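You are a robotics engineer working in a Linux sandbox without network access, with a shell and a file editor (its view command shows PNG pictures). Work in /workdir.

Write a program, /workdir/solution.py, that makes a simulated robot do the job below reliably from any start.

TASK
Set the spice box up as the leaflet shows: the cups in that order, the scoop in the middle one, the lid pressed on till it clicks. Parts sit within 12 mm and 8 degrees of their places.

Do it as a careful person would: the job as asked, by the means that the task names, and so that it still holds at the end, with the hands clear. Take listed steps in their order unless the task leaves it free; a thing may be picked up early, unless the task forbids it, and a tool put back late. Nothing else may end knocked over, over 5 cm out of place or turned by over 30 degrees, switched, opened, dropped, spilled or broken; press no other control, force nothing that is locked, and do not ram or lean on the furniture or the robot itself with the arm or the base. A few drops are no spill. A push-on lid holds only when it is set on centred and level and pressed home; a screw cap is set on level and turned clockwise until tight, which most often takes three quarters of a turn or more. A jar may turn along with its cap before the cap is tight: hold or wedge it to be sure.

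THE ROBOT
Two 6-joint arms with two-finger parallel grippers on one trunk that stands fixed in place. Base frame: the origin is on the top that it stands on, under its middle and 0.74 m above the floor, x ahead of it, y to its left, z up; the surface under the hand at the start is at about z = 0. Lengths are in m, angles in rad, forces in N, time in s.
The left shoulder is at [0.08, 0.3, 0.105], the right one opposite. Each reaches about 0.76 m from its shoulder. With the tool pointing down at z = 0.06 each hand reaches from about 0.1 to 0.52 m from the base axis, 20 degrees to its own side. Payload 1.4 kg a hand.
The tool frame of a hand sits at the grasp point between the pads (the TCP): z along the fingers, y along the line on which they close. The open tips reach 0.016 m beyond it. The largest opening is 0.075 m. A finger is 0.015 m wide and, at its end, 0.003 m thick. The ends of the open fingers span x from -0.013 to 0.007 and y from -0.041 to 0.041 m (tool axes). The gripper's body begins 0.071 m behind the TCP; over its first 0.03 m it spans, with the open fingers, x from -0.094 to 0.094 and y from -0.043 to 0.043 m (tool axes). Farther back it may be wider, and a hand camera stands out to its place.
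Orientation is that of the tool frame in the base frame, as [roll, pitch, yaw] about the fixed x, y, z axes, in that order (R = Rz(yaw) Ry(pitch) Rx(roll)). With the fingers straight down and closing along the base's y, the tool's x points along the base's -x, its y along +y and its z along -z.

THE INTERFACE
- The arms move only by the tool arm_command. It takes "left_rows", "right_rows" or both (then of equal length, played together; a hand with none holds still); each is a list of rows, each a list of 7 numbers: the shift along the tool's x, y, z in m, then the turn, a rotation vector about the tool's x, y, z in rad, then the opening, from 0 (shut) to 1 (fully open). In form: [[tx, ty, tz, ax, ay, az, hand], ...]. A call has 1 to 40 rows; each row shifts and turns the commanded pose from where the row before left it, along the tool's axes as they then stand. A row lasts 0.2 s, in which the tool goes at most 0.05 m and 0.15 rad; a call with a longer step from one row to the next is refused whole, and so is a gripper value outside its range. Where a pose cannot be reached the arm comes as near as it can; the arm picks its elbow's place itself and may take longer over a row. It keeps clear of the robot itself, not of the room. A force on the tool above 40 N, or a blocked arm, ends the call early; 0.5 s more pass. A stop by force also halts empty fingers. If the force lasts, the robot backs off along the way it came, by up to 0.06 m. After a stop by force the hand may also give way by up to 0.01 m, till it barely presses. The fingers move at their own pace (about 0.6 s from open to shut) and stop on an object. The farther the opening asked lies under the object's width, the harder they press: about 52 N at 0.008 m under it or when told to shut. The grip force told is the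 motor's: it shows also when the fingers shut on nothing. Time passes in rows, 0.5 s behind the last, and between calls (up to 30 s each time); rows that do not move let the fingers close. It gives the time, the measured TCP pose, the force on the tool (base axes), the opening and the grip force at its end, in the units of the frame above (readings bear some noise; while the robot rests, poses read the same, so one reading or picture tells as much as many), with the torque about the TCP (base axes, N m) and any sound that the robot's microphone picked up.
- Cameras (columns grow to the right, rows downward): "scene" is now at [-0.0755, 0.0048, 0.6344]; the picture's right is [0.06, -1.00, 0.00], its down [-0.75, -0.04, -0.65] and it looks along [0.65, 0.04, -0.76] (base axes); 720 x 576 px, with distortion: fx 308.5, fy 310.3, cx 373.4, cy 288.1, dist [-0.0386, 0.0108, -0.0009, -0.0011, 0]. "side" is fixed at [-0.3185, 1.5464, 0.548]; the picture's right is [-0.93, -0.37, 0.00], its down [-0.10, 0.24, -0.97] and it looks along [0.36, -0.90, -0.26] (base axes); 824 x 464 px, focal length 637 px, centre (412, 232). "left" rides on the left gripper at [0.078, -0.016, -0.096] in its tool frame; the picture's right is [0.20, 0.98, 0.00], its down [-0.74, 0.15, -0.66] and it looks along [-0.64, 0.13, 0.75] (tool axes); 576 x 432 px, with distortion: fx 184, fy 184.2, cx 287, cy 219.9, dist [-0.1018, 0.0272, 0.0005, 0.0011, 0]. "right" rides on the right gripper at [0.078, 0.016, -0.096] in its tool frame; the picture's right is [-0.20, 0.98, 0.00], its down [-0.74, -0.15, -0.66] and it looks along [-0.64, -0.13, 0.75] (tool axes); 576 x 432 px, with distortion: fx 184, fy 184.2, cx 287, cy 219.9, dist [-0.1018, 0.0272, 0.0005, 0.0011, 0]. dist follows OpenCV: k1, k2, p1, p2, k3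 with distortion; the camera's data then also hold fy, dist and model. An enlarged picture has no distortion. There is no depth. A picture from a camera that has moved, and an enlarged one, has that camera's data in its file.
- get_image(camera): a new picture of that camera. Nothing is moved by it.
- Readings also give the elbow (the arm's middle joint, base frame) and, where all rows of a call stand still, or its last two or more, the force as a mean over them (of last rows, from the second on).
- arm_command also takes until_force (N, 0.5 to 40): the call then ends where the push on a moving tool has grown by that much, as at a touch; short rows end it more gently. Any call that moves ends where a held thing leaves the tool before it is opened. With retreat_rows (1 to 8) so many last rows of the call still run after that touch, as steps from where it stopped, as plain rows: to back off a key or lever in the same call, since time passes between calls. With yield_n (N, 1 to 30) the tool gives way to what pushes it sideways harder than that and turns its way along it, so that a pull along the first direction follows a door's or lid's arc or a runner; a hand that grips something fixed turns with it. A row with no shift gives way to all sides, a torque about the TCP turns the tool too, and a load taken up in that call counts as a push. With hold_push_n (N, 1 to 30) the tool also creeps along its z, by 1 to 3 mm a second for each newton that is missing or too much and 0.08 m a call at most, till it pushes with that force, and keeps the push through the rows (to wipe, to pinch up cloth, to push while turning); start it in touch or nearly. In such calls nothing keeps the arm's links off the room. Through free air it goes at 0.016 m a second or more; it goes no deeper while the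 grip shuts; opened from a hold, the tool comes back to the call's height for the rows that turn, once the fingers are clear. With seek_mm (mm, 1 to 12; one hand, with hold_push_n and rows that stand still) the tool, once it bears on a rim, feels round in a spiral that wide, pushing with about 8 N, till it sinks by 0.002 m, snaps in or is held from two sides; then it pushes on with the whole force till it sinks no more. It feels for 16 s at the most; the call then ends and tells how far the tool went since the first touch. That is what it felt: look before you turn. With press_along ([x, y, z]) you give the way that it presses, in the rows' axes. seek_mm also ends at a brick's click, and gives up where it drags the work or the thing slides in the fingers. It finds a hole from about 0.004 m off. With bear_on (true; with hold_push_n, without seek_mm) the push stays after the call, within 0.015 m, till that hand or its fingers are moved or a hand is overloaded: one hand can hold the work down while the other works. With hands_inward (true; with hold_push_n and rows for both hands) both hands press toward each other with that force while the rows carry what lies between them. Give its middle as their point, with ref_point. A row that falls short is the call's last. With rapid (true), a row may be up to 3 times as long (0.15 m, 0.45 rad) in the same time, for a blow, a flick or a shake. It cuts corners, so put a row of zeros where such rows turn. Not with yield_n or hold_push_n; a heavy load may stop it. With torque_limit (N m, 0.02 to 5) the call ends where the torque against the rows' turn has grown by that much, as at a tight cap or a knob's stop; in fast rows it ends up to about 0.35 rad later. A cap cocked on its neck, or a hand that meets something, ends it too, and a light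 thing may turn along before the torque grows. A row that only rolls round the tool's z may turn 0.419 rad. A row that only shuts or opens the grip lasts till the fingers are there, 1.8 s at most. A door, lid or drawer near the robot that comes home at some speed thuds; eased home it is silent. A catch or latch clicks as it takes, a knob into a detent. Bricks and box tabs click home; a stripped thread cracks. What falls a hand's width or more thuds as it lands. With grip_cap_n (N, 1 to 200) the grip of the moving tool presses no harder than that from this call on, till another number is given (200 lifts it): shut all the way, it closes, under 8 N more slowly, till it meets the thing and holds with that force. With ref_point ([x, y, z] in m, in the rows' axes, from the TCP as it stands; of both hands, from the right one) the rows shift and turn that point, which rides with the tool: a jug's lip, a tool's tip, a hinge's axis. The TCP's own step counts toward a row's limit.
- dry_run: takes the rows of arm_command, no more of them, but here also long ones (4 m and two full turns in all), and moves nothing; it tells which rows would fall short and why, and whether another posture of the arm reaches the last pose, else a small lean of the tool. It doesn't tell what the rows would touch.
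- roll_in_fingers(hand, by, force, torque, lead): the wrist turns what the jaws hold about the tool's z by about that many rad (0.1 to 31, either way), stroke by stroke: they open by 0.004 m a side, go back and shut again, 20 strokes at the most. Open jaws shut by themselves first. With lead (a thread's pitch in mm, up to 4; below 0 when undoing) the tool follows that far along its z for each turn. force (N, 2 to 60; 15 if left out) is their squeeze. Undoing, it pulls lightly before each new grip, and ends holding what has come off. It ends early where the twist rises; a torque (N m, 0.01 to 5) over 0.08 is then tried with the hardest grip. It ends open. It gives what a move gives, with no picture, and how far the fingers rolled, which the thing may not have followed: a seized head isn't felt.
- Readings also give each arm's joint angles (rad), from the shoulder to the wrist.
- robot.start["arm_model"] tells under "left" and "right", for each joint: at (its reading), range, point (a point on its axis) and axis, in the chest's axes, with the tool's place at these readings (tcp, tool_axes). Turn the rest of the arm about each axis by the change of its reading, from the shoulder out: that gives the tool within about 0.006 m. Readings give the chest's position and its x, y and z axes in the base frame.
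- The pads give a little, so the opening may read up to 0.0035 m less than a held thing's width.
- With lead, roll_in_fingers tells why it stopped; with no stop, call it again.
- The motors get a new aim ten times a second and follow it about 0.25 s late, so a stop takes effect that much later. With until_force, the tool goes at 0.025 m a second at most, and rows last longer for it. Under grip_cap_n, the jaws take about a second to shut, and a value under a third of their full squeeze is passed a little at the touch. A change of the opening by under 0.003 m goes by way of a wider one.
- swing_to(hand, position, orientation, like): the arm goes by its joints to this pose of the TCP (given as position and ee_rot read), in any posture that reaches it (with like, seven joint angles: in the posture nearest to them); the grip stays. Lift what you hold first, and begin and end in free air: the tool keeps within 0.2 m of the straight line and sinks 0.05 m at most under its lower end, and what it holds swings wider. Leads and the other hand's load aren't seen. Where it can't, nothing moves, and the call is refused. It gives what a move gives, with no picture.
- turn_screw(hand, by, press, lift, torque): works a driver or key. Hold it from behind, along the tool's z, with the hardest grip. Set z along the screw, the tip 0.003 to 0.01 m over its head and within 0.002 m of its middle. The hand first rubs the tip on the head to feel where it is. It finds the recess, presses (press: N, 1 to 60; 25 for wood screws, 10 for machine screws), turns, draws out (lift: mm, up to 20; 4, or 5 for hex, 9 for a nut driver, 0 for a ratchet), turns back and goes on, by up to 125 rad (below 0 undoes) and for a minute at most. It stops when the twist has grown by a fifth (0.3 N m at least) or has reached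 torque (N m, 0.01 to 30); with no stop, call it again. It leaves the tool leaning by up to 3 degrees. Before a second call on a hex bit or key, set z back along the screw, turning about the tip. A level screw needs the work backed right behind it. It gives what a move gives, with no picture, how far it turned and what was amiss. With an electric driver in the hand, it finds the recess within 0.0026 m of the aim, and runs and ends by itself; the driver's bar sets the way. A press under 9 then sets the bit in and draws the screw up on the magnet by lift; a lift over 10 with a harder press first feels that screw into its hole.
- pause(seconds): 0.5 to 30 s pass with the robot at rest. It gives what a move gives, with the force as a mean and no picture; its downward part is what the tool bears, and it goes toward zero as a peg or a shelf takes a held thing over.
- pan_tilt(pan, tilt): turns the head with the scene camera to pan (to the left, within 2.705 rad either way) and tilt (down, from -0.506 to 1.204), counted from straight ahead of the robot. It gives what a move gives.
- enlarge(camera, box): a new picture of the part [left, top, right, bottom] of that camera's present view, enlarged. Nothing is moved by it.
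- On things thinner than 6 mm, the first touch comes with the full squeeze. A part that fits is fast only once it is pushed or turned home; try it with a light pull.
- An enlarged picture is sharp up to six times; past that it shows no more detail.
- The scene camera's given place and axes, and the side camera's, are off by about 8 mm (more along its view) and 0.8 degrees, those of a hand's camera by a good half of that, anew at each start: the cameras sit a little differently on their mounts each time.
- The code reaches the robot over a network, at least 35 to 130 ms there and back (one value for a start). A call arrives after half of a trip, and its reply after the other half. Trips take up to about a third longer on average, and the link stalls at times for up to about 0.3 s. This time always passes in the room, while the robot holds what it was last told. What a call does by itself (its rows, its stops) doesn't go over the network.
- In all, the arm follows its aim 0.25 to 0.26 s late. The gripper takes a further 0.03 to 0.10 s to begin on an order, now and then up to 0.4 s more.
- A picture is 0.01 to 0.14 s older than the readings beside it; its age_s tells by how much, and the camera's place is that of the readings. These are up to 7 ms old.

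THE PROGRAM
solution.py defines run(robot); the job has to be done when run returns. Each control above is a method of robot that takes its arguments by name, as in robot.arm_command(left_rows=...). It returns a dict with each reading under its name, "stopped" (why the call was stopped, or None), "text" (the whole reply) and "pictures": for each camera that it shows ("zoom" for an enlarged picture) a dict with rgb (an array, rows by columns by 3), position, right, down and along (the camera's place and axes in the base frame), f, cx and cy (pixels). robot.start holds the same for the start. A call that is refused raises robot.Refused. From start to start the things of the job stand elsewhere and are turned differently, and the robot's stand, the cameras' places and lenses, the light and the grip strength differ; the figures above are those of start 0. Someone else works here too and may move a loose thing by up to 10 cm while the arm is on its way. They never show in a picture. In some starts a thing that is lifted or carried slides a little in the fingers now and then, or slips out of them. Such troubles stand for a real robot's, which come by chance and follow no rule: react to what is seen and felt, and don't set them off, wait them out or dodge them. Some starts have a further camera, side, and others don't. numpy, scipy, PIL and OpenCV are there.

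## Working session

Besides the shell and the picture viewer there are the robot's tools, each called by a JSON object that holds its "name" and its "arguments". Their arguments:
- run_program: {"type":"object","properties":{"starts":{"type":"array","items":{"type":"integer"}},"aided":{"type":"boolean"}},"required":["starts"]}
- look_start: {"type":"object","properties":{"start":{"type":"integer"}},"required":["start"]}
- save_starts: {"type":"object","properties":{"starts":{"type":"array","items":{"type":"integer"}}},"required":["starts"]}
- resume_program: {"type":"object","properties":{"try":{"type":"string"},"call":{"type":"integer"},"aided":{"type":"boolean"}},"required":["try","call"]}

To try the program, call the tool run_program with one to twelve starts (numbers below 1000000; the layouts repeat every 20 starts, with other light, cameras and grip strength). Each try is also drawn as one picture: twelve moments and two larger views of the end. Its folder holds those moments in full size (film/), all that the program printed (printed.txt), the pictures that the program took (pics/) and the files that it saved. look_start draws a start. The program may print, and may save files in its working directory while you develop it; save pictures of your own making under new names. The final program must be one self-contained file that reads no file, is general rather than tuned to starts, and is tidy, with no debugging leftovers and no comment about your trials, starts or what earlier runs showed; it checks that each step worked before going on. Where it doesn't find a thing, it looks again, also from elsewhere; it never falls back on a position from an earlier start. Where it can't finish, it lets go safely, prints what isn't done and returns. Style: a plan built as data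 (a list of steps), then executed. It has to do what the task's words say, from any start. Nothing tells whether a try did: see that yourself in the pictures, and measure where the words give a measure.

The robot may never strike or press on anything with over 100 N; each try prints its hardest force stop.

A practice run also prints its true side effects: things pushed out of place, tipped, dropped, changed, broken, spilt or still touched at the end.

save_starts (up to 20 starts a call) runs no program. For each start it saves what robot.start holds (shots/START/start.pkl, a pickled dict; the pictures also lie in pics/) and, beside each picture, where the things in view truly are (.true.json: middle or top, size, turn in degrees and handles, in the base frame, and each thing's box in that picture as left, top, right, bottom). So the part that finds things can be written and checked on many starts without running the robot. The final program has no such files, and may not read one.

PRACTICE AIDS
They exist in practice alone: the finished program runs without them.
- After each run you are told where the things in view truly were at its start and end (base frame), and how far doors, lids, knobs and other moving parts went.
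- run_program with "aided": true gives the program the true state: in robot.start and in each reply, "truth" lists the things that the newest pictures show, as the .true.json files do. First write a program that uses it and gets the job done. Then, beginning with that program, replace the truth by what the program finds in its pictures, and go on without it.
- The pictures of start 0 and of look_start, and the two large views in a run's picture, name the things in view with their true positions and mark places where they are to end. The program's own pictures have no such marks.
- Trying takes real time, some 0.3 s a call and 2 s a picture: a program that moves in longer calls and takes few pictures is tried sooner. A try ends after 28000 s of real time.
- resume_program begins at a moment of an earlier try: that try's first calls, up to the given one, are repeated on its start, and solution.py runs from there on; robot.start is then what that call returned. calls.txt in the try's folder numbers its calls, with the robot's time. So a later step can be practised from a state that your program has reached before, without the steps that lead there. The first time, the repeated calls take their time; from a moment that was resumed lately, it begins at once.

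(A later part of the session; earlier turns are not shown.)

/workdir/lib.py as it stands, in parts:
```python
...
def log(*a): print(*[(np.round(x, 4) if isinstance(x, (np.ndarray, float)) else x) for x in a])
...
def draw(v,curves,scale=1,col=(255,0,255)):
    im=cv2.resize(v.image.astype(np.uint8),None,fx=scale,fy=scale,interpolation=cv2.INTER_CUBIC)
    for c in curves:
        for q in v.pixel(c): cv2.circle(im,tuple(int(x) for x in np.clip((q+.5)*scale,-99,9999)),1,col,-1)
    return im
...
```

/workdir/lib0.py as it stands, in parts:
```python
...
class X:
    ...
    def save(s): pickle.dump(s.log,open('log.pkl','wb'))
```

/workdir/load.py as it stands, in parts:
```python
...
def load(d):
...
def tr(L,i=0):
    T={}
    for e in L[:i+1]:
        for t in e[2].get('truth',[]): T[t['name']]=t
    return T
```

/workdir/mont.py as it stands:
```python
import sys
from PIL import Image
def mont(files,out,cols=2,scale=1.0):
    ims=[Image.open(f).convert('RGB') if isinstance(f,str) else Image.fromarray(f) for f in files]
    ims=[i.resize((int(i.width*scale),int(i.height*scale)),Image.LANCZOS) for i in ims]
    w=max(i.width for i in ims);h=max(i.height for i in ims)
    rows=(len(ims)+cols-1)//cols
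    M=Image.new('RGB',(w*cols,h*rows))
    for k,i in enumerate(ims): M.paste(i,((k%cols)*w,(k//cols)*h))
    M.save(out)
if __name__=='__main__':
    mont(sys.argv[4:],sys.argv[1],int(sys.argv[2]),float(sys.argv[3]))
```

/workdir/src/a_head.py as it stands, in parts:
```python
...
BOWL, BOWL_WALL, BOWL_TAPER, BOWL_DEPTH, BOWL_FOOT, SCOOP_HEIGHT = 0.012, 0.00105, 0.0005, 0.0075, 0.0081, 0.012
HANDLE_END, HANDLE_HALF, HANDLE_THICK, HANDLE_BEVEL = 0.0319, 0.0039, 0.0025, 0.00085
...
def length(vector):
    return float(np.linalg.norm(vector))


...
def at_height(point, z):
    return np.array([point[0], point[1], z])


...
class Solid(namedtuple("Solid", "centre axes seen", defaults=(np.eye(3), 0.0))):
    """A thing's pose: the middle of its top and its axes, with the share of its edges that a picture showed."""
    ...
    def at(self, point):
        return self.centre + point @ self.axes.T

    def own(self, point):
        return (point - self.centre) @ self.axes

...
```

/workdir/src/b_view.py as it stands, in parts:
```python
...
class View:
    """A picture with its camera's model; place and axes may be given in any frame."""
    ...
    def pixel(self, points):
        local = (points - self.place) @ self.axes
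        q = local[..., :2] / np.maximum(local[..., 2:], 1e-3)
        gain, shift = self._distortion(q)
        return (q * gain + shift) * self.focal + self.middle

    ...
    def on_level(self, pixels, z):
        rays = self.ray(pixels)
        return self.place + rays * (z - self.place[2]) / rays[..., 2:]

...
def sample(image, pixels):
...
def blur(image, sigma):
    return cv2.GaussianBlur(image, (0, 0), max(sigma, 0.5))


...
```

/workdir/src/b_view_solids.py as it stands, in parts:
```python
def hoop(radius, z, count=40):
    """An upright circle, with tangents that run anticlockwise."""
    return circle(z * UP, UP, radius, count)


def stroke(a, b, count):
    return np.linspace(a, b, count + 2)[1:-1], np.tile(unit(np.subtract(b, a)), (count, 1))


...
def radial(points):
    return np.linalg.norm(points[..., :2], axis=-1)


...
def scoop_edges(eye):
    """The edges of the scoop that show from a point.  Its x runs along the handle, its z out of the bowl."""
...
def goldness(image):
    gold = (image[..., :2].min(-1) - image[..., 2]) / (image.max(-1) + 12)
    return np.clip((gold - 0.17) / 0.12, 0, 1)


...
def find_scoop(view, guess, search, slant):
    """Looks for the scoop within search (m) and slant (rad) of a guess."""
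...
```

```bash
cd /workdir && sed -n 270,520p src/f_work.py; cat src/g_run.py src/dev.py src/x_probe.py src/x_resume.py; cat t34.py; cat st.sh
```

```text
                best, limit = (leg, rest), leg.cost + onward.cost - 0.2
        return best

    def plan_pickup(self, name):
        """How to take a thing: for its place if one arm can do that with ease, else for a rest on the way."""
        pose = self.known(name)
        if from_robot(pose.centre, self.arms[0]) < 0.13:
            for arm in self.arms:
                self.park(arm)
        sources = self.sites(name, pose, True)
        best = best_carry(sources, self.targets(name)) if pose.slant < SLANTED else None
        if not best or best.cost > 7:
            detour = self.plan_detour(name, lambda rest, limit: best_carry(sources, self.sites(name, rest, False, None, True), limit),
                                      best.cost - 4 if best else 3 * WORST)
            best = detour[0] if detour else best
        if not best:
            raise Trouble(f"no grip takes the {name} on its way")
        return best

    def plan_delivery(self):
        """How to stand at the load's place, if it can be brought there as it is held."""
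        name, stance, held, awkward = self.load
        site = self.targets(name).get(stance.grip)
        level = (attitude(0, stance.tilt) @ held.normal)[2] > np.cos(0.25)
        return site.stance(stance.arm, stance.tilt, WORST) if site and level and not awkward else None

    def plan_rest(self):
        """Where and how to put the load down."""
        name, (_, arm, grip, tilt, _) = self.load[:2]
        best = self.plan_detour(name, lambda rest, limit: self.sites(name, rest, False, [grip], True)[grip].stance(arm, tilt, limit),
                                3 * WORST)
        if not best:
            raise Trouble(f"there is no room to put the {name} down")
        return best

    # ------------------------------------------------------------ taking and leaving

    def spot(self, name, stance):
        """Brings the hand over a thing and measures it from there."""
        stance.arm.opening = max(stance.grip.opening, 0.05) / FULL_GAP
        self.hover(stance, grip_point(self.poses[name], stance.grip))
        self.poses[name] = self.sight(stance.arm, name, self.poses[name], 0.03, 1.3 if name == "scoop" else 0.05)

    def reach_down(self, name, stance):
        """Steers the fingertips to their place at a thing.  Gives by how much they stay short."""
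        arm, grip, found = stance.arm, stance.grip, self.poses[name]
        tip = grip_tip(grip)
        for _ in range(4):
            axes = attitude(stance.yaw if grip.facing is None else found.yaw + grip.facing, stance.tilt)
            above = max(0.014, 0.05 - (axes @ (arm.eye[0] - tip))[2])
            if arm.approach(tip, grip_point(found, grip) + (grip.depth + above) * UP, axes):
                self.spoilt.append(grip)
                raise Trouble(f"the hand is blocked over the {name}")
            found = self.poses[name] = self.sight(arm, name, found, 0.012, 0.15 if name == "scoop" else 0.03)
            if radial(grip_point(found, grip) - arm.tool.at(tip)) < np.clip(0.3 * (grip.opening - grip.width), 0.0015, 0.003):
                break
        arm.set_gap(grip.opening)
        short = arm.lower(tip, grip_point(found, grip), axes)
        log("  down", name, "short", short * 1000, (arm.tool.at(tip) - grip_point(found, grip)) * 1000)
        return short

    def free_scoop(self):
        """Draws a scoop that leans on a tray's rim away from it, the shut fingertips in its bowl, so that it rights itself."""
        sites = self.sites("scoop", self.poses["scoop"], True, IN_BOWL)
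        stance = best_carry(sites, sites, 3 * WORST)
        if not stance:
            raise Trouble("the fingers do not get into the scoop's bowl")
        log("DRAG", stance.arm.side, "cost %.1f tilt %.0f yaw %.0f" % (stance.cost, np.degrees(stance.tilt), np.degrees(stance.yaw)))
        self.spot("scoop", stance)
        self.reach_down("scoop", stance)
        stance.arm.drag(0.025 * heading(bearing(self.poses["scoop"].normal)))
        log("  dragged", (stance.arm.tool.at(FINGERTIP) - self.poses["scoop"].centre) * 1000, stance.arm.force)
        self.rise(stance.arm)
        self.survey()

    def take(self, name):
        """Grips a thing and lifts it.  A scoop that turns out to lie on top of a tray's rim gets a new plan."""
        for _ in range(2):
            if name == "scoop" and abs(self.known(name).axes[2, 1]) > 0.3:
                self.free_scoop()
        stance = self.plan_pickup(name)
        arm, grip, kind = stance.arm, stance.grip, KINDS[name]
        log("TAKE", name, arm.side, "cost %.1f tilt %.0f yaw %.0f" % (stance.cost, np.degrees(stance.tilt), np.degrees(stance.yaw)), grip)
        self.spot(name, stance)
        if kind is SCOOP and len(self.tray_rim) and self.poses[name].centre[2] > TRAY_HEIGHT + 0.0085:
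            self.tray_rim = []
            return self.take(name)
        if self.reach_down(name, stance) > 0.35 * grip.depth:
            self.spoilt.append(grip)
            raise Trouble(f"the fingers met something beside the {name}")
        found = self.poses[name]
        held = arm.tool.relative(found)
        if grip.facing is not None:
            held = held._replace(axes=align(held.axes @ heading(grip.facing + np.pi / 2), [0, 1, 0]) @ held.axes)
        held = held._replace(centre=held.centre - held.at(np.array(grip.point)) * [0, 1, 0])
        arm.set_gap(0.0, grip_cap_n=kind.squeeze)
        self.load = Load(name, stance, held, found.slant > SLANTED)
        self.spoilt.append(grip)
        self.measure_load()
        self.seated.pop(name, None)
        del self.poses[name]
        self.rise(arm)
        self.spoilt = []

    def load_pose(self):
        return self.load.stance.arm.tool.carrying(self.load.held)

    def bearing_load(self, stance, yaw):
        """The tool's axes that hold the load level (and turned to yaw, unless it is round), and its foot in them."""
        name, held = self.load.name, self.load.held
        axes = attitude(stance.yaw, stance.tilt)
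        if (axes @ held.normal)[2] > np.cos(0.25):
            axes = align(axes @ held.normal, UP) @ axes
        if stance.grip.facing is not None:
            axes = turn((yaw - bearing(axes @ held.axes[:, 0])) * UP) @ axes
        return axes, held.centre - KINDS[name].height * axes.T @ UP

    def let_go(self):
        arm = self.load.stance.arm
        arm.set_gap(arm.gap + 0.006)
        self.load = None
        self.rise(arm)

    def set_down(self, stance, rest):
        """Lowers the load on the bare table till it touches."""
        name, arm = self.load.name, stance.arm
        log("REST", name, rest.centre, np.degrees(rest.yaw), np.degrees(stance.yaw))
        self.hover(stance, grip_point(rest, stance.grip))
        self.measure_load()
        axes, foot = self.bearing_load(stance, rest.yaw)
        if arm.approach(foot, at_height(rest.centre, 0.025), axes):
            raise Trouble(f"the {name} met something over the table")
        short = arm.lower(foot, at_height(rest.centre, -0.015), axes)
        log("  touch at", short * 1000 - 15, arm.force, off_truth(name, self.load_pose()))
        if not self.is_held() or short > 0.03:
            raise Trouble(f"the {name} did not come down on the table")
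        pose = self.load_pose().upright()
        self.poses[name] = pose._replace(centre=at_height(pose.centre, rest.centre[2]))
        self.let_go()

    def line_up(self, stance):
        """Brings the load just over its place in the tin, measuring both after each move."""
        name, arm = self.load.name, stance.arm
        for _ in range(6):
            tin, goal = self.poses["tin"], self.poses["tin"].carrying(self.slot(name))
            axes, foot = self.bearing_load(stance, goal.yaw)
            if arm.approach(foot, at_height(goal.centre, tin.centre[2] + 0.009), axes):
                raise Trouble(f"the {name} met something over the tin")
            self.measure_load()
            self.track_tin(arm, goal.centre - 0.03 * heading(stance.yaw) * (name != "lid"), 0.11 if name == "lid" else 0.075)
            goal, pose = self.poses["tin"].carrying(self.slot(name)), self.load_pose()
            miss = radial(pose.at(-KINDS[name].height * UP) - goal.centre)
            log("  line", name, (pose.at(-KINDS[name].height * UP) - at_height(goal.centre, self.poses["tin"].centre[2])) * 1000, "slant", np.degrees(pose.slant), "true", in_tin(name))
            if miss < 0.0011 and pose.slant < 0.03:
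                return
        if miss > 0.0025:
            raise Trouble(f"the {name} does not come over its place")

    def lower_load(self, stance):
        """Lowers the load into its place.  Gives by how much it stays short."""
        name = self.load.name
        goal = self.poses["tin"].carrying(self.slot(name))
        axes, foot = self.bearing_load(stance, goal.yaw)
        short = stance.arm.lower(foot, goal.centre - KINDS[name].height * UP, axes)
        log("  lowered", name, "short", short * 1000, stance.arm.force, "true", in_tin(name))
        if not self.is_held():
            raise Trouble(f"the {name} is not in the fingers")
        return short

    def seat(self, stance, slack):
        """Lines the load up and lowers it; where it stays more than slack (m) short, it is lined up anew."""
        self.overlook(stance)
        self.measure_load()
        for allowed in slack:
            self.line_up(stance)
            if self.lower_load(stance) < allowed:
                return
            foot = self.load_pose().at(-KINDS[self.load.name].height * UP)
            stance.arm.shift((self.poses["tin"].centre[2] + 0.012 - foot[2]) * UP)
            self.measure_load()
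        self.load = self.load._replace(awkward=True)
        raise Trouble(f"the {self.load.name} does not go down into its place")

    def leave_cup(self, stance):
        name = self.load.name
        self.seat(stance, (0.005, 0.015, 0.015))
        self.seated[name] = Solid(at_height(self.poses["tin"].own(self.load_pose().centre), SUNK[2]))
        self.let_go()
        if name not in self.overlook(stance):
            del self.seated[name]
            raise Trouble(f"the {name} does not show in its place")
        log("  SEATED", name, (self.seated[name].centre - SLOTS[name]) * 1000, "true", in_tin(name))

    def leave_scoop(self, stance):
        self.seat(stance, (0.004, 0.004, 0.006))
        self.seated["scoop"] = self.poses["tin"].relative(self.load_pose())
        self.let_go()
        stance.arm.opening = 1.0
        self.overlook(stance)
        del self.seated["scoop"]
        found = self.sight(stance.arm, "scoop", self.poses["scoop"], 0.008, 0.4)
        self.seated["scoop"] = self.poses["tin"].relative(found)
        self.place_seated()
        miss = self.slot("scoop").relative(self.seated["scoop"])
        log("  SEATED scoop", miss.centre * 1000, np.degrees(turn_vector(miss.axes)), "true", in_tin("scoop"))

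    def leave_lid(self, stance):
        arm = stance.arm
        arm.sounds = ""
        self.seat(stance, (0.006, 0.006, 0.006))
        if not arm.press():
            raise Trouble("the lid does not click")
        self.clicked = True
        self.let_go()
        self.overlook(stance)

    def put(self, name, leave):
        """Carries a thing to its place in the tin, by way of a rest where one grip cannot do it all."""
        if name not in self.poses and not self.load:
            self.survey()
        for _ in range(4):
            if not self.load:
                self.take(name)
            stance = self.plan_delivery() if self.load.name == name else None
            if stance:
                log("DELIVER", name, "cost %.1f yaw %.0f" % (stance.cost, np.degrees(stance.yaw)))
                leave(self, stance)
                break
            self.set_down(*self.plan_rest())
        if not self.is_done(name):
            raise Trouble(f"the {name} is not in its place")

    def take_bearings(self):
        """Frees the hands, unless one holds a thing well, and looks at everything anew."""
        if self.load and not self.is_held():
            self.seated.pop(self.load.name, None)
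            self.load = None
        for arm in self.arms:
            if not self.carries(arm) and arm not in self.parked:
                arm.set_gap(arm.gap + 0.006)
        for arm in self.arms:
            if not (arm.calibrated or self.carries(arm) or arm.calibrate()):
                self.park(arm, AHEAD)
                arm.calibrate()
        self.survey()

    def free_hands(self):
        """Puts down what is still held."""
        if self.load and self.is_held():
            self.set_down(*self.plan_rest())

# ---------------------------------------------------------------- the plan

Step = namedtuple("Step", "thing leave words")

PLAN = [Step(name, Bench.leave_cup, f"put the {name} cup in its place") for name in CUPS] + [
    Step("scoop", Bench.leave_scoop, "lay the scoop in the middle cup"),
    Step("lid", Bench.leave_lid, "press the lid on till it clicks")]
TRIES = 6


def open_steps(bench):
    return [] if bench.clicked else [step for step in PLAN if not bench.is_done(step.thing)]


def execute(bench):
    """Takes the first open step again and again; after a trouble it looks at everything anew."""
    setbacks, settled = Counter(), False
    while open_steps(bench) and max(setbacks.values(), default=0) < TRIES:
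        step = open_steps(bench)[0]
        try:
            if settled:
                bench.put(step.thing, step.leave)
            else:
                bench.take_bearings()
            settled = True
        except (Trouble, bench.robot.Refused) as trouble:
            print(f"Trouble at '{step.words}': {trouble}.")
            log("TROUBLE", trouble)
            setbacks[step] += 1
            settled = False


def run(robot):
    bench = Bench(robot)
    execute(bench)
    for last in (bench.free_hands, *(functools.partial(bench.park, arm) for arm in bench.arms)):
        try:
            last()
        except (Trouble, robot.Refused) as trouble:
            print(f"Trouble while clearing the hands: {trouble}.")
    missing = [step.words for step in open_steps(bench)]
    print("Not done: " + "; ".join(missing) + "." if missing else "The spice box is set up.")

import pickle as _pickle, time as _time
np.set_printoptions(precision=2, suppress=True, linewidth=200)
_LOG = []
_OUT = open('log.txt', 'w')
_STATE = {"truth": {}, "n": 0, "t": 0}
def log(*a):
    print("[%d %.0fs]" % (_STATE["n"], _STATE["t"]), *[(np.round(x, 3) if isinstance(x, (np.ndarray, float)) else x) for x in a], flush=True, file=_OUT)
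class Spy:
    def __init__(s, robot):
        s.r = robot; s.start = robot.start; s.Refused = robot.Refused
        _STATE["truth"] = {t["name"]: t for t in robot.start.get("truth", [])}
        _LOG.append(("start", {}, s.slim(robot.start)))
    def slim(s, r):
        r = dict(r)
        r["pictures"] = {c: dict(p, rgb=None) for c, p in r.get("pictures", {}).items()}
        return r
    def __getattr__(s, name):
        def call(**kw):
            _STATE["n"] += 1
            r = getattr(s.r, name)(**kw)
            _STATE["t"] = r.get("t", _STATE["t"])
            for t in r.get("truth", []): _STATE["truth"][t["name"]] = t
            _LOG.append((name, kw, s.slim(r)))
            if r.get("stopped"): log("STOPPED", r["stopped"])
            for k in r:
                if "sound" in k or "hear" in k: log("SOUND", k, r[k])
            return r
        return call
def truth(name):
    return _STATE["truth"].get(name)
def dev_save():
    _pickle.dump(_LOG, open("log.pkl", "wb")); _pickle.dump(_POSES, open("poses.pkl", "wb"))
_NAMES = {"turmeric": "turmeric cup", "chilli": "red chilli cup", "coconut": "coconut cup", "mustard": "mustard seed cup", "pink salt": "pink salt cup",
          "cardamom": "cardamom cup", "cumin": "cumin cup", "tin": "round spice tin", "lid": "spice tin lid", "scoop": "spice scoop"}
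def true_top(name):
    t = truth(_NAMES[name])
    return at_height(t["centre"], t["foot_top_z"][1])
_POSES = {}
_enlarge = Arm.enlarge
def _spy_enlarge(self, box):
    picture = _enlarge(self, box)
    _POSES[_STATE["n"]] = (self.tool[:2], self.eye)
    return picture
Arm.enlarge = _spy_enlarge
def true_pose(name):
    t = truth(_NAMES[name])
    if not t: return None
    c = np.array(t["centre"]); h = {"tin": .05, "lid": .037, "scoop": .012}.get(name, .042)
    return c + h / 2 * UP - (0.01 * heading(np.radians(t["yaw"])) if name == "scoop" else 0), t["yaw"], t["tilt"]
def off_truth(name, pose):
    t = true_pose(name)
    return "" if not t else "%s" % np.round((pose.centre - t[0]) * 1000).astype(int) + (" y%.0f/%.0f" % (np.degrees(pose.yaw), t[1]) if name == "scoop" else "") + (" t%.0f/%.0f" % (np.degrees(pose.slant), t[2]) if t[2] > 1 else "")
def in_tin(name):
    t = true_pose(name)
    return "" if not t else "%s tilt %d%s" % (np.round((t[0] - true_pose("tin")[0]) * 1000).astype(int), t[2], " yaw %d" % t[1] if name == "scoop" else "")
_run = run
def run(robot):
    robot = Spy(robot)
    try:
        _run(robot)
        robot.get_image(camera="scene")
        log("END", *["%s %s" % (n[:4], in_tin(n)) for n in KINDS])
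    finally:
        dev_save()
_run = run
_init = Bench.__init__
def _resumed(self, robot):
    _init(self, robot)
    now = robot.pause(seconds=0.5)
    self.head = tuple(now["head pan, tilt"])
    for arm in self.arms:
        arm.note(now); arm.aim = arm.read_pose; arm.opening = min(1.0, arm.gap / FULL_GAP)
Bench.__init__ = _resumed
def run(robot):
    robot = Spy(robot)
    first = _pickle.load(open("/workdir/shots/%s/start.pkl" % open("/workdir/resume_start.txt").read().strip(), "rb"))
    robot.start = first
    _LOG[0] = ("start", {}, robot.slim(first))
    try:
        _run(robot)
        robot.get_image(camera="scene")
        log("END", *["%s %s" % (n[:4], in_tin(n)) for n in KINDS])
    finally:
        dev_save()
from lib import *
import glob,time
def tin_edges(eye):
    foot=hoop(TIN_RIM,-TIN_HEIGHT+.001,64)
    return joined([hoop(TIN_RIM+RIM_WIDTH/2,0,64),only(foot,((eye-foot[0])*foot[0])[:,:2].sum(1)>0)])
R=[]
for f in sorted(glob.glob('surveys/*')):
    S,T,key=stored(f); t=np.array(T['round spice tin']['centre'])
    out=[]
    for pt in S.best_cells(ring_scores(S.whiteness,TIN_RIM),TIN_HEIGHT,.03,3):
        v=S.tile(pt)
        b=find_ring(v,Solid(pt),TIN_RIM,.016,0,.01,trust=.003)
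        e=fit_solid(v,Edges(v.image,2.0),tin_edges,b.upright(),[.003]*3+[.01,.01,1e-6],(2,1))
        out.append((radial(b.centre-t)<.04,b.seen,e.seen,*np.round((S.lowered(b,.05).centre-t)[:2]*1000)))
    R.append((f[8:-4],key[0],out))
pickle.dump(R,open('/tmp/R.pkl','wb'))
for f,n,out in R:
    tr_=[o for o in out if o[0]]; fa=[o for o in out if not o[0]]
    best=max(tr_,key=lambda o:o[1]+o[2]) if tr_ else None
    if best is None or best[1]<.68 or any(o[1]+o[2]>.95 for o in fa): print(f,n,np.round(best,2) if best else None,[np.round(o[1:3],2) for o in fa])
#!/bin/bash
# st.sh RUN : key lines of each try
for d in /workdir/runs/$1_*; do echo "== $d"; grep -E "TROUBLE|STOPPED|DRAG|REST|TAKE scoop|SEATED scoop|END" $d/log.txt | grep -v "changed by as much" | sed -E 's/Grip\(cost=[0-9.]+, //; s/np.float64//; s/ tilt 0//g' | cut -c1-${2:-175}; done
```

```bash
cd /workdir && grep -n -A60 "DRAG" runs/028_start20/log.txt | cut -c1-220 | head -90; cat lib.py; cat load.py; cat t33.py
```

```text
136:[259 461s] DRAG right cost 2.7 tilt 14 yaw 274
137-[262 483s]   sight scoop 0.85207033 [  7.68 -15.05   0.3 ] [-47.76   5.6 ] z 14.3 true [-16  -1   0] y93/94 t57/57
138-[264 489s]   sight scoop 0.69027185 [ 0.04 -0.49  1.46] [-48.14   5.61] z 15.8 true [-16  -1   2] y94/94 t58/57
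139-[266 493s]   sight scoop 0.6797014 [-0.12 -0.43 -0.22] [-48.14   5.61] z 15.5 true [-16  -2   2] y94/94 t58/57
140-[268 500s] STOPPED stopped in row 4 (right hand): the force on the tool changed by as much as was asked; the commanded pose now lies on the row's line, as far along as the tool got
141-[269 501s] STOPPED stopped in row 2 (right hand): the force on the tool changed by as much as was asked; the commanded pose now lies on the row's line, as far along as the tool got
142-[269 501s]   down scoop short 5.873 [-0.92 -0.72  5.87]
143-[270 505s]   dragged [-25.79   0.87  -8.6 ] [ 0.  -0.7  1.3]
144-[283 518s]   survey cups [0.99 0.97 0.95 0.95 0.99 0.97 0.76] [0.07 0.13 0.18 0.08 0.07 0.08 0.08]
145-[284 518s]   survey lid 0.80848837 0.77912384 [ 0.37 -0.29  0.02]
146-[285 518s]   survey scoop 0.44721827 [ 0.2  -0.28 -0.01]
147-[286 518s]   survey scoop 0.74195385 [ 0.16 -0.56  0.1 ]
148-[296 544s]   survey cups [1.   0.97 0.95 0.99 0.97 0.64] [0.07 0.32 0.5  0.09 0.08 0.09 0.07]
149-[297 544s]   survey scoop 0.4306528 [ 0.19 -0.27  0.01]
150-[298 544s]   survey scoop 0.89537233 [ 0.19 -0.63  0.03]
151-[298 544s] SURVEY tin [-18   5   0] turm [-17   5   0] chil [-18   4   0] coco [-18   6   0] must [-16   7   0] pink [-15   6   0] card [-15   4   0] cumi [-17   3   0] lid [-23  12  -1] scoo [ -16 -358   -1] y-68/94
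152-[298 544s] TAKE scoop right cost 0.5 tilt 20 yaw -68 Grip(cost=0, point=(0.02, 0, 0), depth=0.006, facing=0, slide=0, width=0.0075, opening=0.016)
153-[300 570s]   sight scoop 0.40444693 [ 10.33 -23.65   8.62] [-5.22 26.55] z 22.6 true [  -5 -381    8] y-12/94 t28/85
154-[300 570s] TROUBLE the hand's camera does not find the scoop where it was
155-[312 578s]   survey cups [0.99 0.97 0.95 0.95 0.98 0.97 0.77] [0.07 0.14 0.18 0.08 0.08 0.09 0.07]
156-[313 578s]   survey lid 0.8092253 0.77937245 [ 0.37 -0.29  0.02]
157-[314 578s]   survey scoop 0.43877605 [ 0.21 -0.28 -0.02]
158-[315 578s]   survey scoop 0.8407448 [ 0.2  -0.65  0.01]
159-[315 578s] SURVEY tin [-18   5   0] turm [-17   5   0] chil [-18   4   0] coco [-18   6   0] must [-16   7   0] pink [-15   6   0] card [-15   4   0] cumi [-17   3   0] lid [-23  12  -1] scoo [ -16 -358   -1] y-63/94
160-[315 578s] TAKE scoop right cost 1.0 tilt 20 yaw -63 Grip(cost=0, point=(0.02, 0, 0), depth=0.006, facing=0, slide=0, width=0.0075, opening=0.016)
161-[317 606s]   sight scoop 0.48344976 [ 20.53 -18.47  22.58] [-15.19   3.51] z 36.6 true [   4 -376   22] y-164/94 t16/85
162-[317 606s] TROUBLE the hand's camera does not find the scoop where it was
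163-[329 616s]   survey cups [0.99 0.97 0.95 0.95 0.99 0.97 0.77] [0.07 0.14 0.18 0.09 0.08 0.08 0.09]
164-[330 616s]   survey lid 0.8086349 0.77954537 [ 0.37 -0.29  0.02]
165-[331 616s]   survey scoop 0.4430356 [ 0.2  -0.28 -0.01]
166-[332 616s]   survey scoop 0.878443 [ 0.22 -0.69 -0.03]
167-[342 641s]   survey cups [1.   0.97 0.95 0.98 0.97 0.67] [0.07 0.31 0.5  0.08 0.08 0.1  0.08]
168-[343 641s]   survey scoop 0.44739047 [ 0.2  -0.28 -0.01]
169-[344 641s]   survey scoop 0.63454276 [ 0.27 -0.78 -0.11]
170-[357 677s]   survey cups [0.96 0.97 0.95 0.99 0.78 0.92 0.74] [0.08 0.15 0.2  0.08 0.11 0.09 0.2 ]
171-[358 677s]   survey scoop 0.4503007 [ 0.2  -0.28 -0.01]
172-[359 677s]   survey scoop 0.83255905 [ 0.2  -0.64  0.01]
173-[359 677s] SURVEY tin [-18   5   0] turm [-17   5   0] chil [-18   4   0] coco [-18   6   0] must [-16   7   0] pink [-15   6   0] card [-15   4   0] cumi [-17   3   0] lid [-23  12  -1] scoo [ -15 -358   -1] y-79/94
174-[359 677s] TAKE scoop right cost 0.8 tilt 20 yaw -79 Grip(cost=0, point=(0.02, 0, 0), depth=0.006, facing=0, slide=0, width=0.0075, opening=0.016)
175-[363 716s]   sight scoop 0.43843123 [ 15.09 -17.3   16.87] [-21.84  24.32] z 30.9 true [   0 -375   16] y-13/94 t35/85
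176-[363 716s] TROUBLE the hand's camera does not find the scoop where it was
177-[375 727s]   survey cups [0.99 0.97 0.95 0.95 0.99 0.97 0.75] [0.07 0.14 0.19 0.08 0.08 0.08 0.08]
178-[376 727s]   survey lid 0.80949026 0.779581 [ 0.37 -0.29  0.02]
179-[377 727s]   survey scoop 0.44546196 [ 0.2  -0.28 -0.01]
180-[378 727s]   survey scoop 0.8717738 [ 0.2  -0.64  0.01]
181-[378 727s] SURVEY tin [-18   5   0] turm [-17   5   0] chil [-18   4   0] coco [-18   6   0] must [-16   7   0] pink [-15   6   0] card [-15   4   0] cumi [-17   3   0] lid [-23  12  -1] scoo [ -15 -358   -1] y-81/94
182-[378 727s] TAKE scoop right cost 0.4 tilt 20 yaw -81 Grip(cost=0, point=(0.02, 0, 0), depth=0.006, facing=0, slide=0, width=0.0075, opening=0.016)
183-[380 753s]   sight scoop 0.55845445 [ 10.59 -37.24 -11.43] [ -1.79 -34.7 ] z 2.6 true [  -5 -395  -12] y-13/94 t37/85
184-[381 761s] STOPPED stopped in row 13 (right hand): the force on the tool passed its limit at 42 N (the readings are from after the stop); the commanded pose is now the measured one
185-[381 761s] TROUBLE the hand is blocked over the scoop
186-[394 770s]   survey cups [0.99 0.97 0.95 0.95 0.99 0.97 0.75] [0.07 0.14 0.19 0.08 0.08 0.08 0.08]
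187-[395 770s]   survey lid 0.80945545 0.77887607 [ 0.37 -0.29  0.02]
188-[396 770s]   survey scoop 0.4518518 [ 0.21 -0.29 -0.02]
189-[397 770s]   survey scoop 0.8410252 [ 0.19 -0.63  0.02]
190-[397 770s] SURVEY tin [-18   5   0] turm [-17   5   0] chil [-18   4   0] coco [-18   6   0] must [-16   7   0] pink [-15   6   0] card [-15   4   0] cumi [-17   3   0] lid [-23  12  -1] scoo [ -19 -358   -1] y-57/94
191-[397 770s] TAKE scoop right cost 2.1 tilt 20 yaw -57 Grip(cost=1, point=(0.022, 0, 0), depth=0.006, facing=0, slide=0, width=0.0075, opening=0.013)
192-[399 796s]   sight scoop 0.48630863 [ 23.05 -23.    18.29] [-18.06  18.4 ] z 32.3 true [   4 -381   17] y-167/94 t27/85
193-[399 796s] TROUBLE the hand's camera does not find the scoop where it was
194-[411 806s]   survey cups [0.99 0.97 0.95 0.95 0.99 0.97 0.76] [0.07 0.14 0.18 0.07 0.07 0.08 0.08]
195-[412 806s]   survey lid 0.80924577 0.7791642 [ 0.37 -0.29  0.02]
196-[413 806s]   survey scoop 0.4421168 [ 0.2  -0.28 -0.01]
import glob
for _f in sorted(glob.glob('/workdir/src/[a-h]_*.py')): exec(compile(open(_f).read(),_f,'exec'))
np.set_printoptions(precision=4, suppress=True, linewidth=200)
def log(*a): print(*[(np.round(x, 4) if isinstance(x, (np.ndarray, float)) else x) for x in a])
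from load import *
class Fake:
    def __init__(s,L,p): s.start=L[0][2]; s.L=L; s.p=p; s.i=0
    def __getattr__(s,n):
        def f(**k):
            s.i+=1; r=dict(s.L[s.i][2]); assert s.L[s.i][0]==n,(s.i,n,s.L[s.i][0])
            if s.i in s.p: r['pictures']={c:s.p[s.i] for c in r['pictures']}
            return r
        return f
def arms_of(L,p):
    f=Fake(L,p); A={s:Arm(f,s) for s in ('left','right')}
    for a in A.values(): a.calibrate()
    return A
def at_call(A,L,k):
    a=A[L[k][1]['camera']]; a.reading=[e[2] for e in L[:k] if 'left_ee_rot' in e[2]][-1]; return a
def draw(v,curves,scale=1,col=(255,0,255)):
    im=cv2.resize(v.image.astype(np.uint8),None,fx=scale,fy=scale,interpolation=cv2.INTER_CUBIC)
    for c in curves:
        for q in v.pixel(c): cv2.circle(im,tuple(int(x) for x in np.clip((q+.5)*scale,-99,9999)),1,col,-1)
    return im
def hand_view(d,k,tool=False,_c={}):
    if d not in _c: _c[d]=load(d)[1],pickle.load(open(d+'/poses.pkl','rb'))
    p,P=_c[d]; (place,axes),eye=P[k]
    return View(p[k],*eye) if tool else View(p[k],place+axes@eye[0],axes@eye[1])
class Pics:
    """replays a stored survey; zooms are cut from the tiles"""
    def __init__(s,pics): s.pics=list(pics); s.i=0
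    def get_image(s,camera): s.i=0; return {'pictures':{'scene':s.pics[0]}}
    def enlarge(s,camera,box): s.i+=1; return {'pictures':{'zoom':s.pics[s.i]}}
def stored(f):
    pics,T,key=pickle.load(open(f,'rb')); S=Survey(Pics(pics),None); S.zoom=lambda c,r: S.tile(c); return S,T,key
import pickle,glob,os,re,numpy as np
from PIL import Image
from mont import mont
def load(d):
    L=pickle.load(open(d+'/log.pkl','rb'))
    files=sorted((f for f in glob.glob(d+'/pics/*.png') if not os.path.basename(f).startswith('000_')),key=lambda f:int(os.path.basename(f).split('_')[0]))
    k=0; pics={}
    for c,p in L[0][2]['pictures'].items():
        if os.path.exists(f'{d}/pics/000_{c}.png'): p['rgb']=np.array(Image.open(f'{d}/pics/000_{c}.png').convert('RGB'))
    for i,(n,kw,r) in enumerate(L):
        if i==0: continue
        for c,p in r['pictures'].items():
            if k<len(files): pics[i]=Lazy(p,files[k]); k+=1
    return L,pics
class Lazy(dict):
    def __init__(s,p,f): super().__init__(p); s.file=f
    def __getitem__(s,k):
        if k=='rgb': return np.array(Image.open(s.file).convert('RGB'))
        return super().__getitem__(k)
def tr(L,i=0):
    T={}
    for e in L[:i+1]:
        for t in e[2].get('truth',[]): T[t['name']]=t
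    return T
from lib import *
import sys,glob,os
# collects surveys (whole + tiles + truth) into surveys/*.pkl
os.makedirs('surveys',exist_ok=True)
for d in sorted(glob.glob('runs/01[58]_*')+glob.glob('runs/02[248]_*')+glob.glob('runs/0[3-9]*')):
    if glob.glob('surveys/%s_*'%d[5:]): continue
    L,p=load(d)
    ks=[i for i,e in enumerate(L[:-6]) if e[0]=='get_image' and all(L[i+j][0]=='enlarge' for j in range(1,7))]
    done=set()
    for k in ks:
        T={}
        for e in L[:k+7]:
            for t in e[2].get('truth',[]): T[t['name']]=t
        if 'round spice tin' not in T: continue
        key=(sum(length(np.subtract(t['centre'],T['round spice tin']['centre'])[:2])<.08 for n,t in T.items() if n.endswith(' cup')),
             tuple(np.round(L[k][2].get('head pan, tilt',[0]),1)),tuple(np.round([e[2] for e in L[:k] if 'left_position' in e[2]][-1]['left_position'],1)),tuple(np.round([e[2] for e in L[:k] if 'left_position' in e[2]][-1]['right_position'],1)))
        if key in done: continue
        done.add(key)
        pickle.dump(([p[k+j] for j in range(7)],T,key),open('surveys/%s_%d.pkl'%(d[5:],k),'wb'))
print(len(glob.glob('surveys/*')))
```

```bash
cd /workdir && cat > t35.py <<'E'
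from lib import *
import sys,time
R=[]
for d in sorted(glob.glob('runs/02[248]_*')+glob.glob('runs/018_*')):
    if not os.path.exists(d+'/log.txt'): continue
    L,p=load(d); n=0
    for line in open(d+'/log.txt'):
        m=re.match(r'\[(\d+) \d+s\]   survey scoop ([\d.]+) \[(.*)\]',line)
        if not m: continue
        k=int(m[1]); c=np.array(m[3].split(),float)
        if float(m[2])<.4: continue
        if any(r[0]==d and length(r[2]-c)<.025 for r in R): continue
        v=View(p[k]); T=tr(L,k).get('spice scoop')
        g=v.on_level(v.size/2,.014)
        f=find_scoop(v,Solid(g),.02,1.3)
        R.append((d,k,c,f,T,p[k].file,dict(p[k],rgb=None)))
        print(d,k,m[2],f.seen,T and radial(g-T['centre']),flush=True)
pickle.dump([(d,k,c,tuple(f),T,fl,{a:b for a,b in pp.items()}) for d,k,c,f,T,fl,pp in R],open('/tmp/scoops.pkl','wb'))
E
time python t35.py
```

```text
runs/018_start1 22 0.86812717 0.9615314 0.034732113833356816
runs/018_start10 22 0.570359 0.6226126 0.48115324875614857
runs/018_start10 23 0.70616764 0.7211955 0.38796260252071474
runs/018_start10 77 0.6867814 0.7303327 0.48115324875614857
runs/018_start10 169 0.7212054 0.7091679 0.48115324875614857
runs/018_start18 22 0.99130434 0.95161605 0.02263051586650276
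runs/018_start6 22 0.8130398 0.94101334 0.014769388006079182
runs/018_start7 24 0.8412872 0.8787449 0.009391219866937403
runs/018_start7 529 0.4901301 0.48449856 0.48110861850090586
runs/018_start7 541 0.45935136 0.55712336 0.48110861850090586
runs/018_start8 25 0.5523685 0.5756907 0.486075698633885
runs/018_start8 26 0.6781778 0.557047 0.45088325406319807
runs/018_start8 52 0.5634158 0.54358345 0.486075698633885
runs/018_start8 68 0.54186106 0.52633667 0.486075698633885
runs/018_start8 85 0.5919293 0.5641137 0.486075698633885
runs/018_start8 232 0.54134893 0.5349571 0.486075698633885
runs/018_start8 298 0.6139669 0.5703699 0.48556295609323036
runs/022_start1 325 0.9547665 0.95481485 0.034732113833356816
runs/022_start11 225 0.83639556 0.84241444 0.028554601327098025
runs/022_start13 263 0.64053303 0.6438259 0.42668792247485154
runs/022_start13 264 0.5869771 0.63269925 0.33321541328192084
runs/022_start13 278 0.6468966 0.62505424 0.42668792247485154
runs/022_start13 295 0.6319987 0.6032044 0.42668792247485154
runs/022_start13 296 0.5646062 0.63445324 0.33321541328192084
runs/022_start13 297 0.4143203 0.39404356 0.01647293908310429
runs/022_start13 312 0.6286943 0.61183614 0.4275160160093628
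runs/022_start13 330 0.57643986 0.64940566 0.33273806183392357
runs/022_start13 344 0.57249725 0.5765331 0.003926649032496388
runs/022_start13 346 0.5762972 0.66634303 0.3308609789376286
runs/022_start13 380 0.6684151 0.79968476 0.33269338314443964
runs/022_start13 395 0.6335641 0.6576336 0.4253492903159966
runs/022_start13 396 0.4395624 0.4711752 0.015316820903496344
runs/022_start13 413 0.754936 0.60447866 0.33269338314443964
runs/022_start13 507 0.76101375 0.571859 0.34454098511520337
runs/022_start13 693 0.7426112 0.55539066 0.3441348921730403
runs/022_start13 746 0.72868514 0.55151516 0.011624984443494423
runs/022_start18 246 0.980339 0.9793329 0.02263051586650276
runs/022_start18 350 0.5271872 0.49830046 0.40443826798493016
runs/022_start18 351 0.5916498 0.56536245 0.4923878613075863
runs/022_start18 366 0.44502634 0.58745366 0.2766176436720134
runs/022_start18 367 0.60575867 0.50130415 0.40443826798493016
runs/022_start18 383 0.4401237 0.65217394 0.2723034396383461
runs/022_start18 385 0.5844689 0.5582825 0.4923878613075863
runs/022_start18 400 0.5554221 0.54242206 0.40443826798493016
runs/022_start18 401 0.53834605 0.5792372 0.4923878613075863
runs/022_start18 418 0.5059943 0.55417347 0.49079636125419807
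runs/022_start18 420 0.5436832 0.46995768 0.41036285526095995
runs/022_start18 468 0.7087707 0.5873666 0.2765217906240137
runs/022_start18 485 0.50168073 0.45899963 0.023338448730884802
runs/022_start18 486 0.4087161 0.85373974 0.27363025028908783
runs/022_start18 487 0.5022957 0.5276979 0.40489916617678995
runs/022_start18 571 0.57934374 0.5571506 0.49018687348899187
runs/022_start18 623 0.43196768 0.6598397 0.3415193387400063
runs/022_start18 624 0.5817947 0.5711074 0.41149798686170563
runs/022_start18 637 0.4352181 0.50986856 0.02995082005245436
runs/022_start18 786 0.6854034 0.6373054 0.2721407666179771
runs/022_start18 893 0.62321156 0.65453297 0.4918749068104162
runs/022_start18 946 0.53466094 0.5924581 0.27712229052859133
runs/022_start18 998 0.4369479 0.6309329 0.34267495084584665
runs/022_start7 505 0.8729496 0.87964755 0.009391219866937403
runs/024_start0 274 0.95234287 0.9522962 0.03261796910532097
runs/024_start10 255 0.78773767 0.7809741 0.011014853611272553
runs/024_start18 263 0.9021922 0.9047619 0.02263051586650276
runs/028_start12 366 0.95344067 0.9534178 0.024568928224763552
runs/028_start14 251 0.7982817 0.8004668 0.012072907310819532
runs/028_start15 275 0.895716 0.69718796 0.039109528899188575
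runs/028_start16 1240 0.9131628 0.9131611 0.010749044120721573
runs/028_start17 288 0.8695908 0.869476 0.02489466655258774
runs/028_start19 269 0.96196014 0.9619777 0.00723062441480526
runs/028_start20 247 0.9539922 0.95399815 0.02399954115934789
runs/028_start20 286 0.74195385 0.81788015 0.298277765339521
runs/028_start20 298 0.89537233 0.32630262 0.298277765339521
runs/028_start20 315 0.8407448 0.34081534 0.29869224584886384
runs/028_start20 332 0.878443 0.45374128 0.29869224584886384
runs/028_start20 344 0.63454276 0.3403396 0.29188936473076377
runs/028_start20 414 0.839841 0.32817876 0.298277765339521
runs/028_start3 368 0.9810651 0.9810857 0.017256168877040172
real	3m28.622s
user	3m28.147s
sys	0m0.452s
```

```bash
cd /workdir && cat > t36.py <<'E'
from lib import *
R=pickle.load(open('/tmp/scoops.pkl','rb'))
inside = np.vstack([hoop(0.009, 0.0, 10)[0], hoop(0.004, 0.0, 4)[0], stroke([BOWL, 0, 0], [HANDLE_END, 0, 0], 8)[0]])
ims=[]
for d,k,c,f,T,fl,pp in R:
    f=Solid(*f); v=View(dict(pp,rgb=np.array(Image.open(fl).convert('RGB'))))
    if 'start20' in d and k>286: f=find_scoop(v,Solid(at_height(c,.014)),.02,1.3)
    true=radial(f.centre-T['centre'])<.06
    if f.seen<.62 and not true: continue
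    gold=goldness(blur(v.image,1.5))
    mid=f.at(np.array([.008,0,0]))
    around=hoop(.034,0,32)[0]+mid
    i,o=sample(gold,v.pixel(f.at(inside))).mean(),sample(gold,v.pixel(around)).mean()
    print(d[5:],k,'TRUE ' if true else 'false','%.2f in %.2f out %.2f'%(f.seen,i,o))
    im=draw(v,[f.at(scoop_edges(f.own(v.place))[0]),around]); ims.append(cv2.resize(im,(240,192),interpolation=cv2.INTER_AREA))
while len(ims)%7: ims.append(ims[0]*0)
Image.fromarray(np.vstack([np.hstack(ims[i:i+7]) for i in range(0,len(ims),7)])).save('/tmp/a.png')
E
python t36.py
```

```text
018_start1 22 TRUE  0.96 in 0.95 out 0.00
018_start10 22 false 0.62 in 0.47 out 0.00
018_start10 23 false 0.72 in 0.75 out 0.08
018_start10 77 false 0.73 in 0.64 out 0.00
018_start10 169 false 0.71 in 0.64 out 0.00
018_start18 22 TRUE  0.95 in 1.00 out 0.00
018_start6 22 TRUE  0.94 in 0.95 out 0.00
018_start7 24 TRUE  0.88 in 0.95 out 0.00
022_start1 325 TRUE  0.95 in 0.95 out 0.00
022_start11 225 TRUE  0.84 in 0.99 out 0.00
022_start13 263 false 0.64 in 0.57 out 0.02
022_start13 264 false 0.63 in 0.33 out 0.00
022_start13 278 false 0.63 in 0.53 out 0.03
022_start13 296 false 0.63 in 0.29 out 0.00
022_start13 297 TRUE  0.39 in 0.68 out 0.00
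022_start13 330 false 0.65 in 0.53 out 0.00
022_start13 344 TRUE  0.58 in 0.61 out 0.00
022_start13 346 false 0.67 in 0.70 out 0.01
022_start13 380 false 0.80 in 0.65 out 0.00
022_start13 395 false 0.66 in 0.67 out 0.03
022_start13 746 TRUE  0.55 in 0.79 out 0.00
022_start18 246 TRUE  0.98 in 1.00 out 0.00
022_start18 383 false 0.65 in 0.00 out 0.00
022_start18 485 TRUE  0.46 in 1.00 out 0.00
022_start18 486 false 0.85 in 0.00 out 0.00
022_start18 623 false 0.66 in 0.84 out 0.21
022_start18 637 TRUE  0.51 in 0.98 out 0.00
022_start18 786 false 0.64 in 0.00 out 0.00
022_start18 893 false 0.65 in 0.33 out 0.02
022_start18 998 false 0.63 in 0.82 out 0.20
022_start7 505 TRUE  0.88 in 0.95 out 0.00
024_start0 274 TRUE  0.95 in 0.95 out 0.00
024_start10 255 TRUE  0.78 in 0.59 out 0.00
024_start18 263 TRUE  0.90 in 1.00 out 0.00
028_start12 366 TRUE  0.95 in 0.97 out 0.00
028_start14 251 TRUE  0.80 in 0.95 out 0.00
028_start15 275 TRUE  0.70 in 0.72 out 0.03
028_start16 1240 TRUE  0.91 in 0.95 out 0.00
028_start17 288 TRUE  0.87 in 1.00 out 0.00
028_start19 269 TRUE  0.96 in 1.00 out 0.00
028_start20 247 TRUE  0.95 in 0.95 out 0.00
028_start20 286 false 0.82 in 0.00 out 0.00
028_start20 298 false 0.87 in 0.64 out 0.19
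028_start20 315 false 0.85 in 0.49 out 0.17
028_start3 368 TRUE  0.98 in 0.95 out 0.00
```

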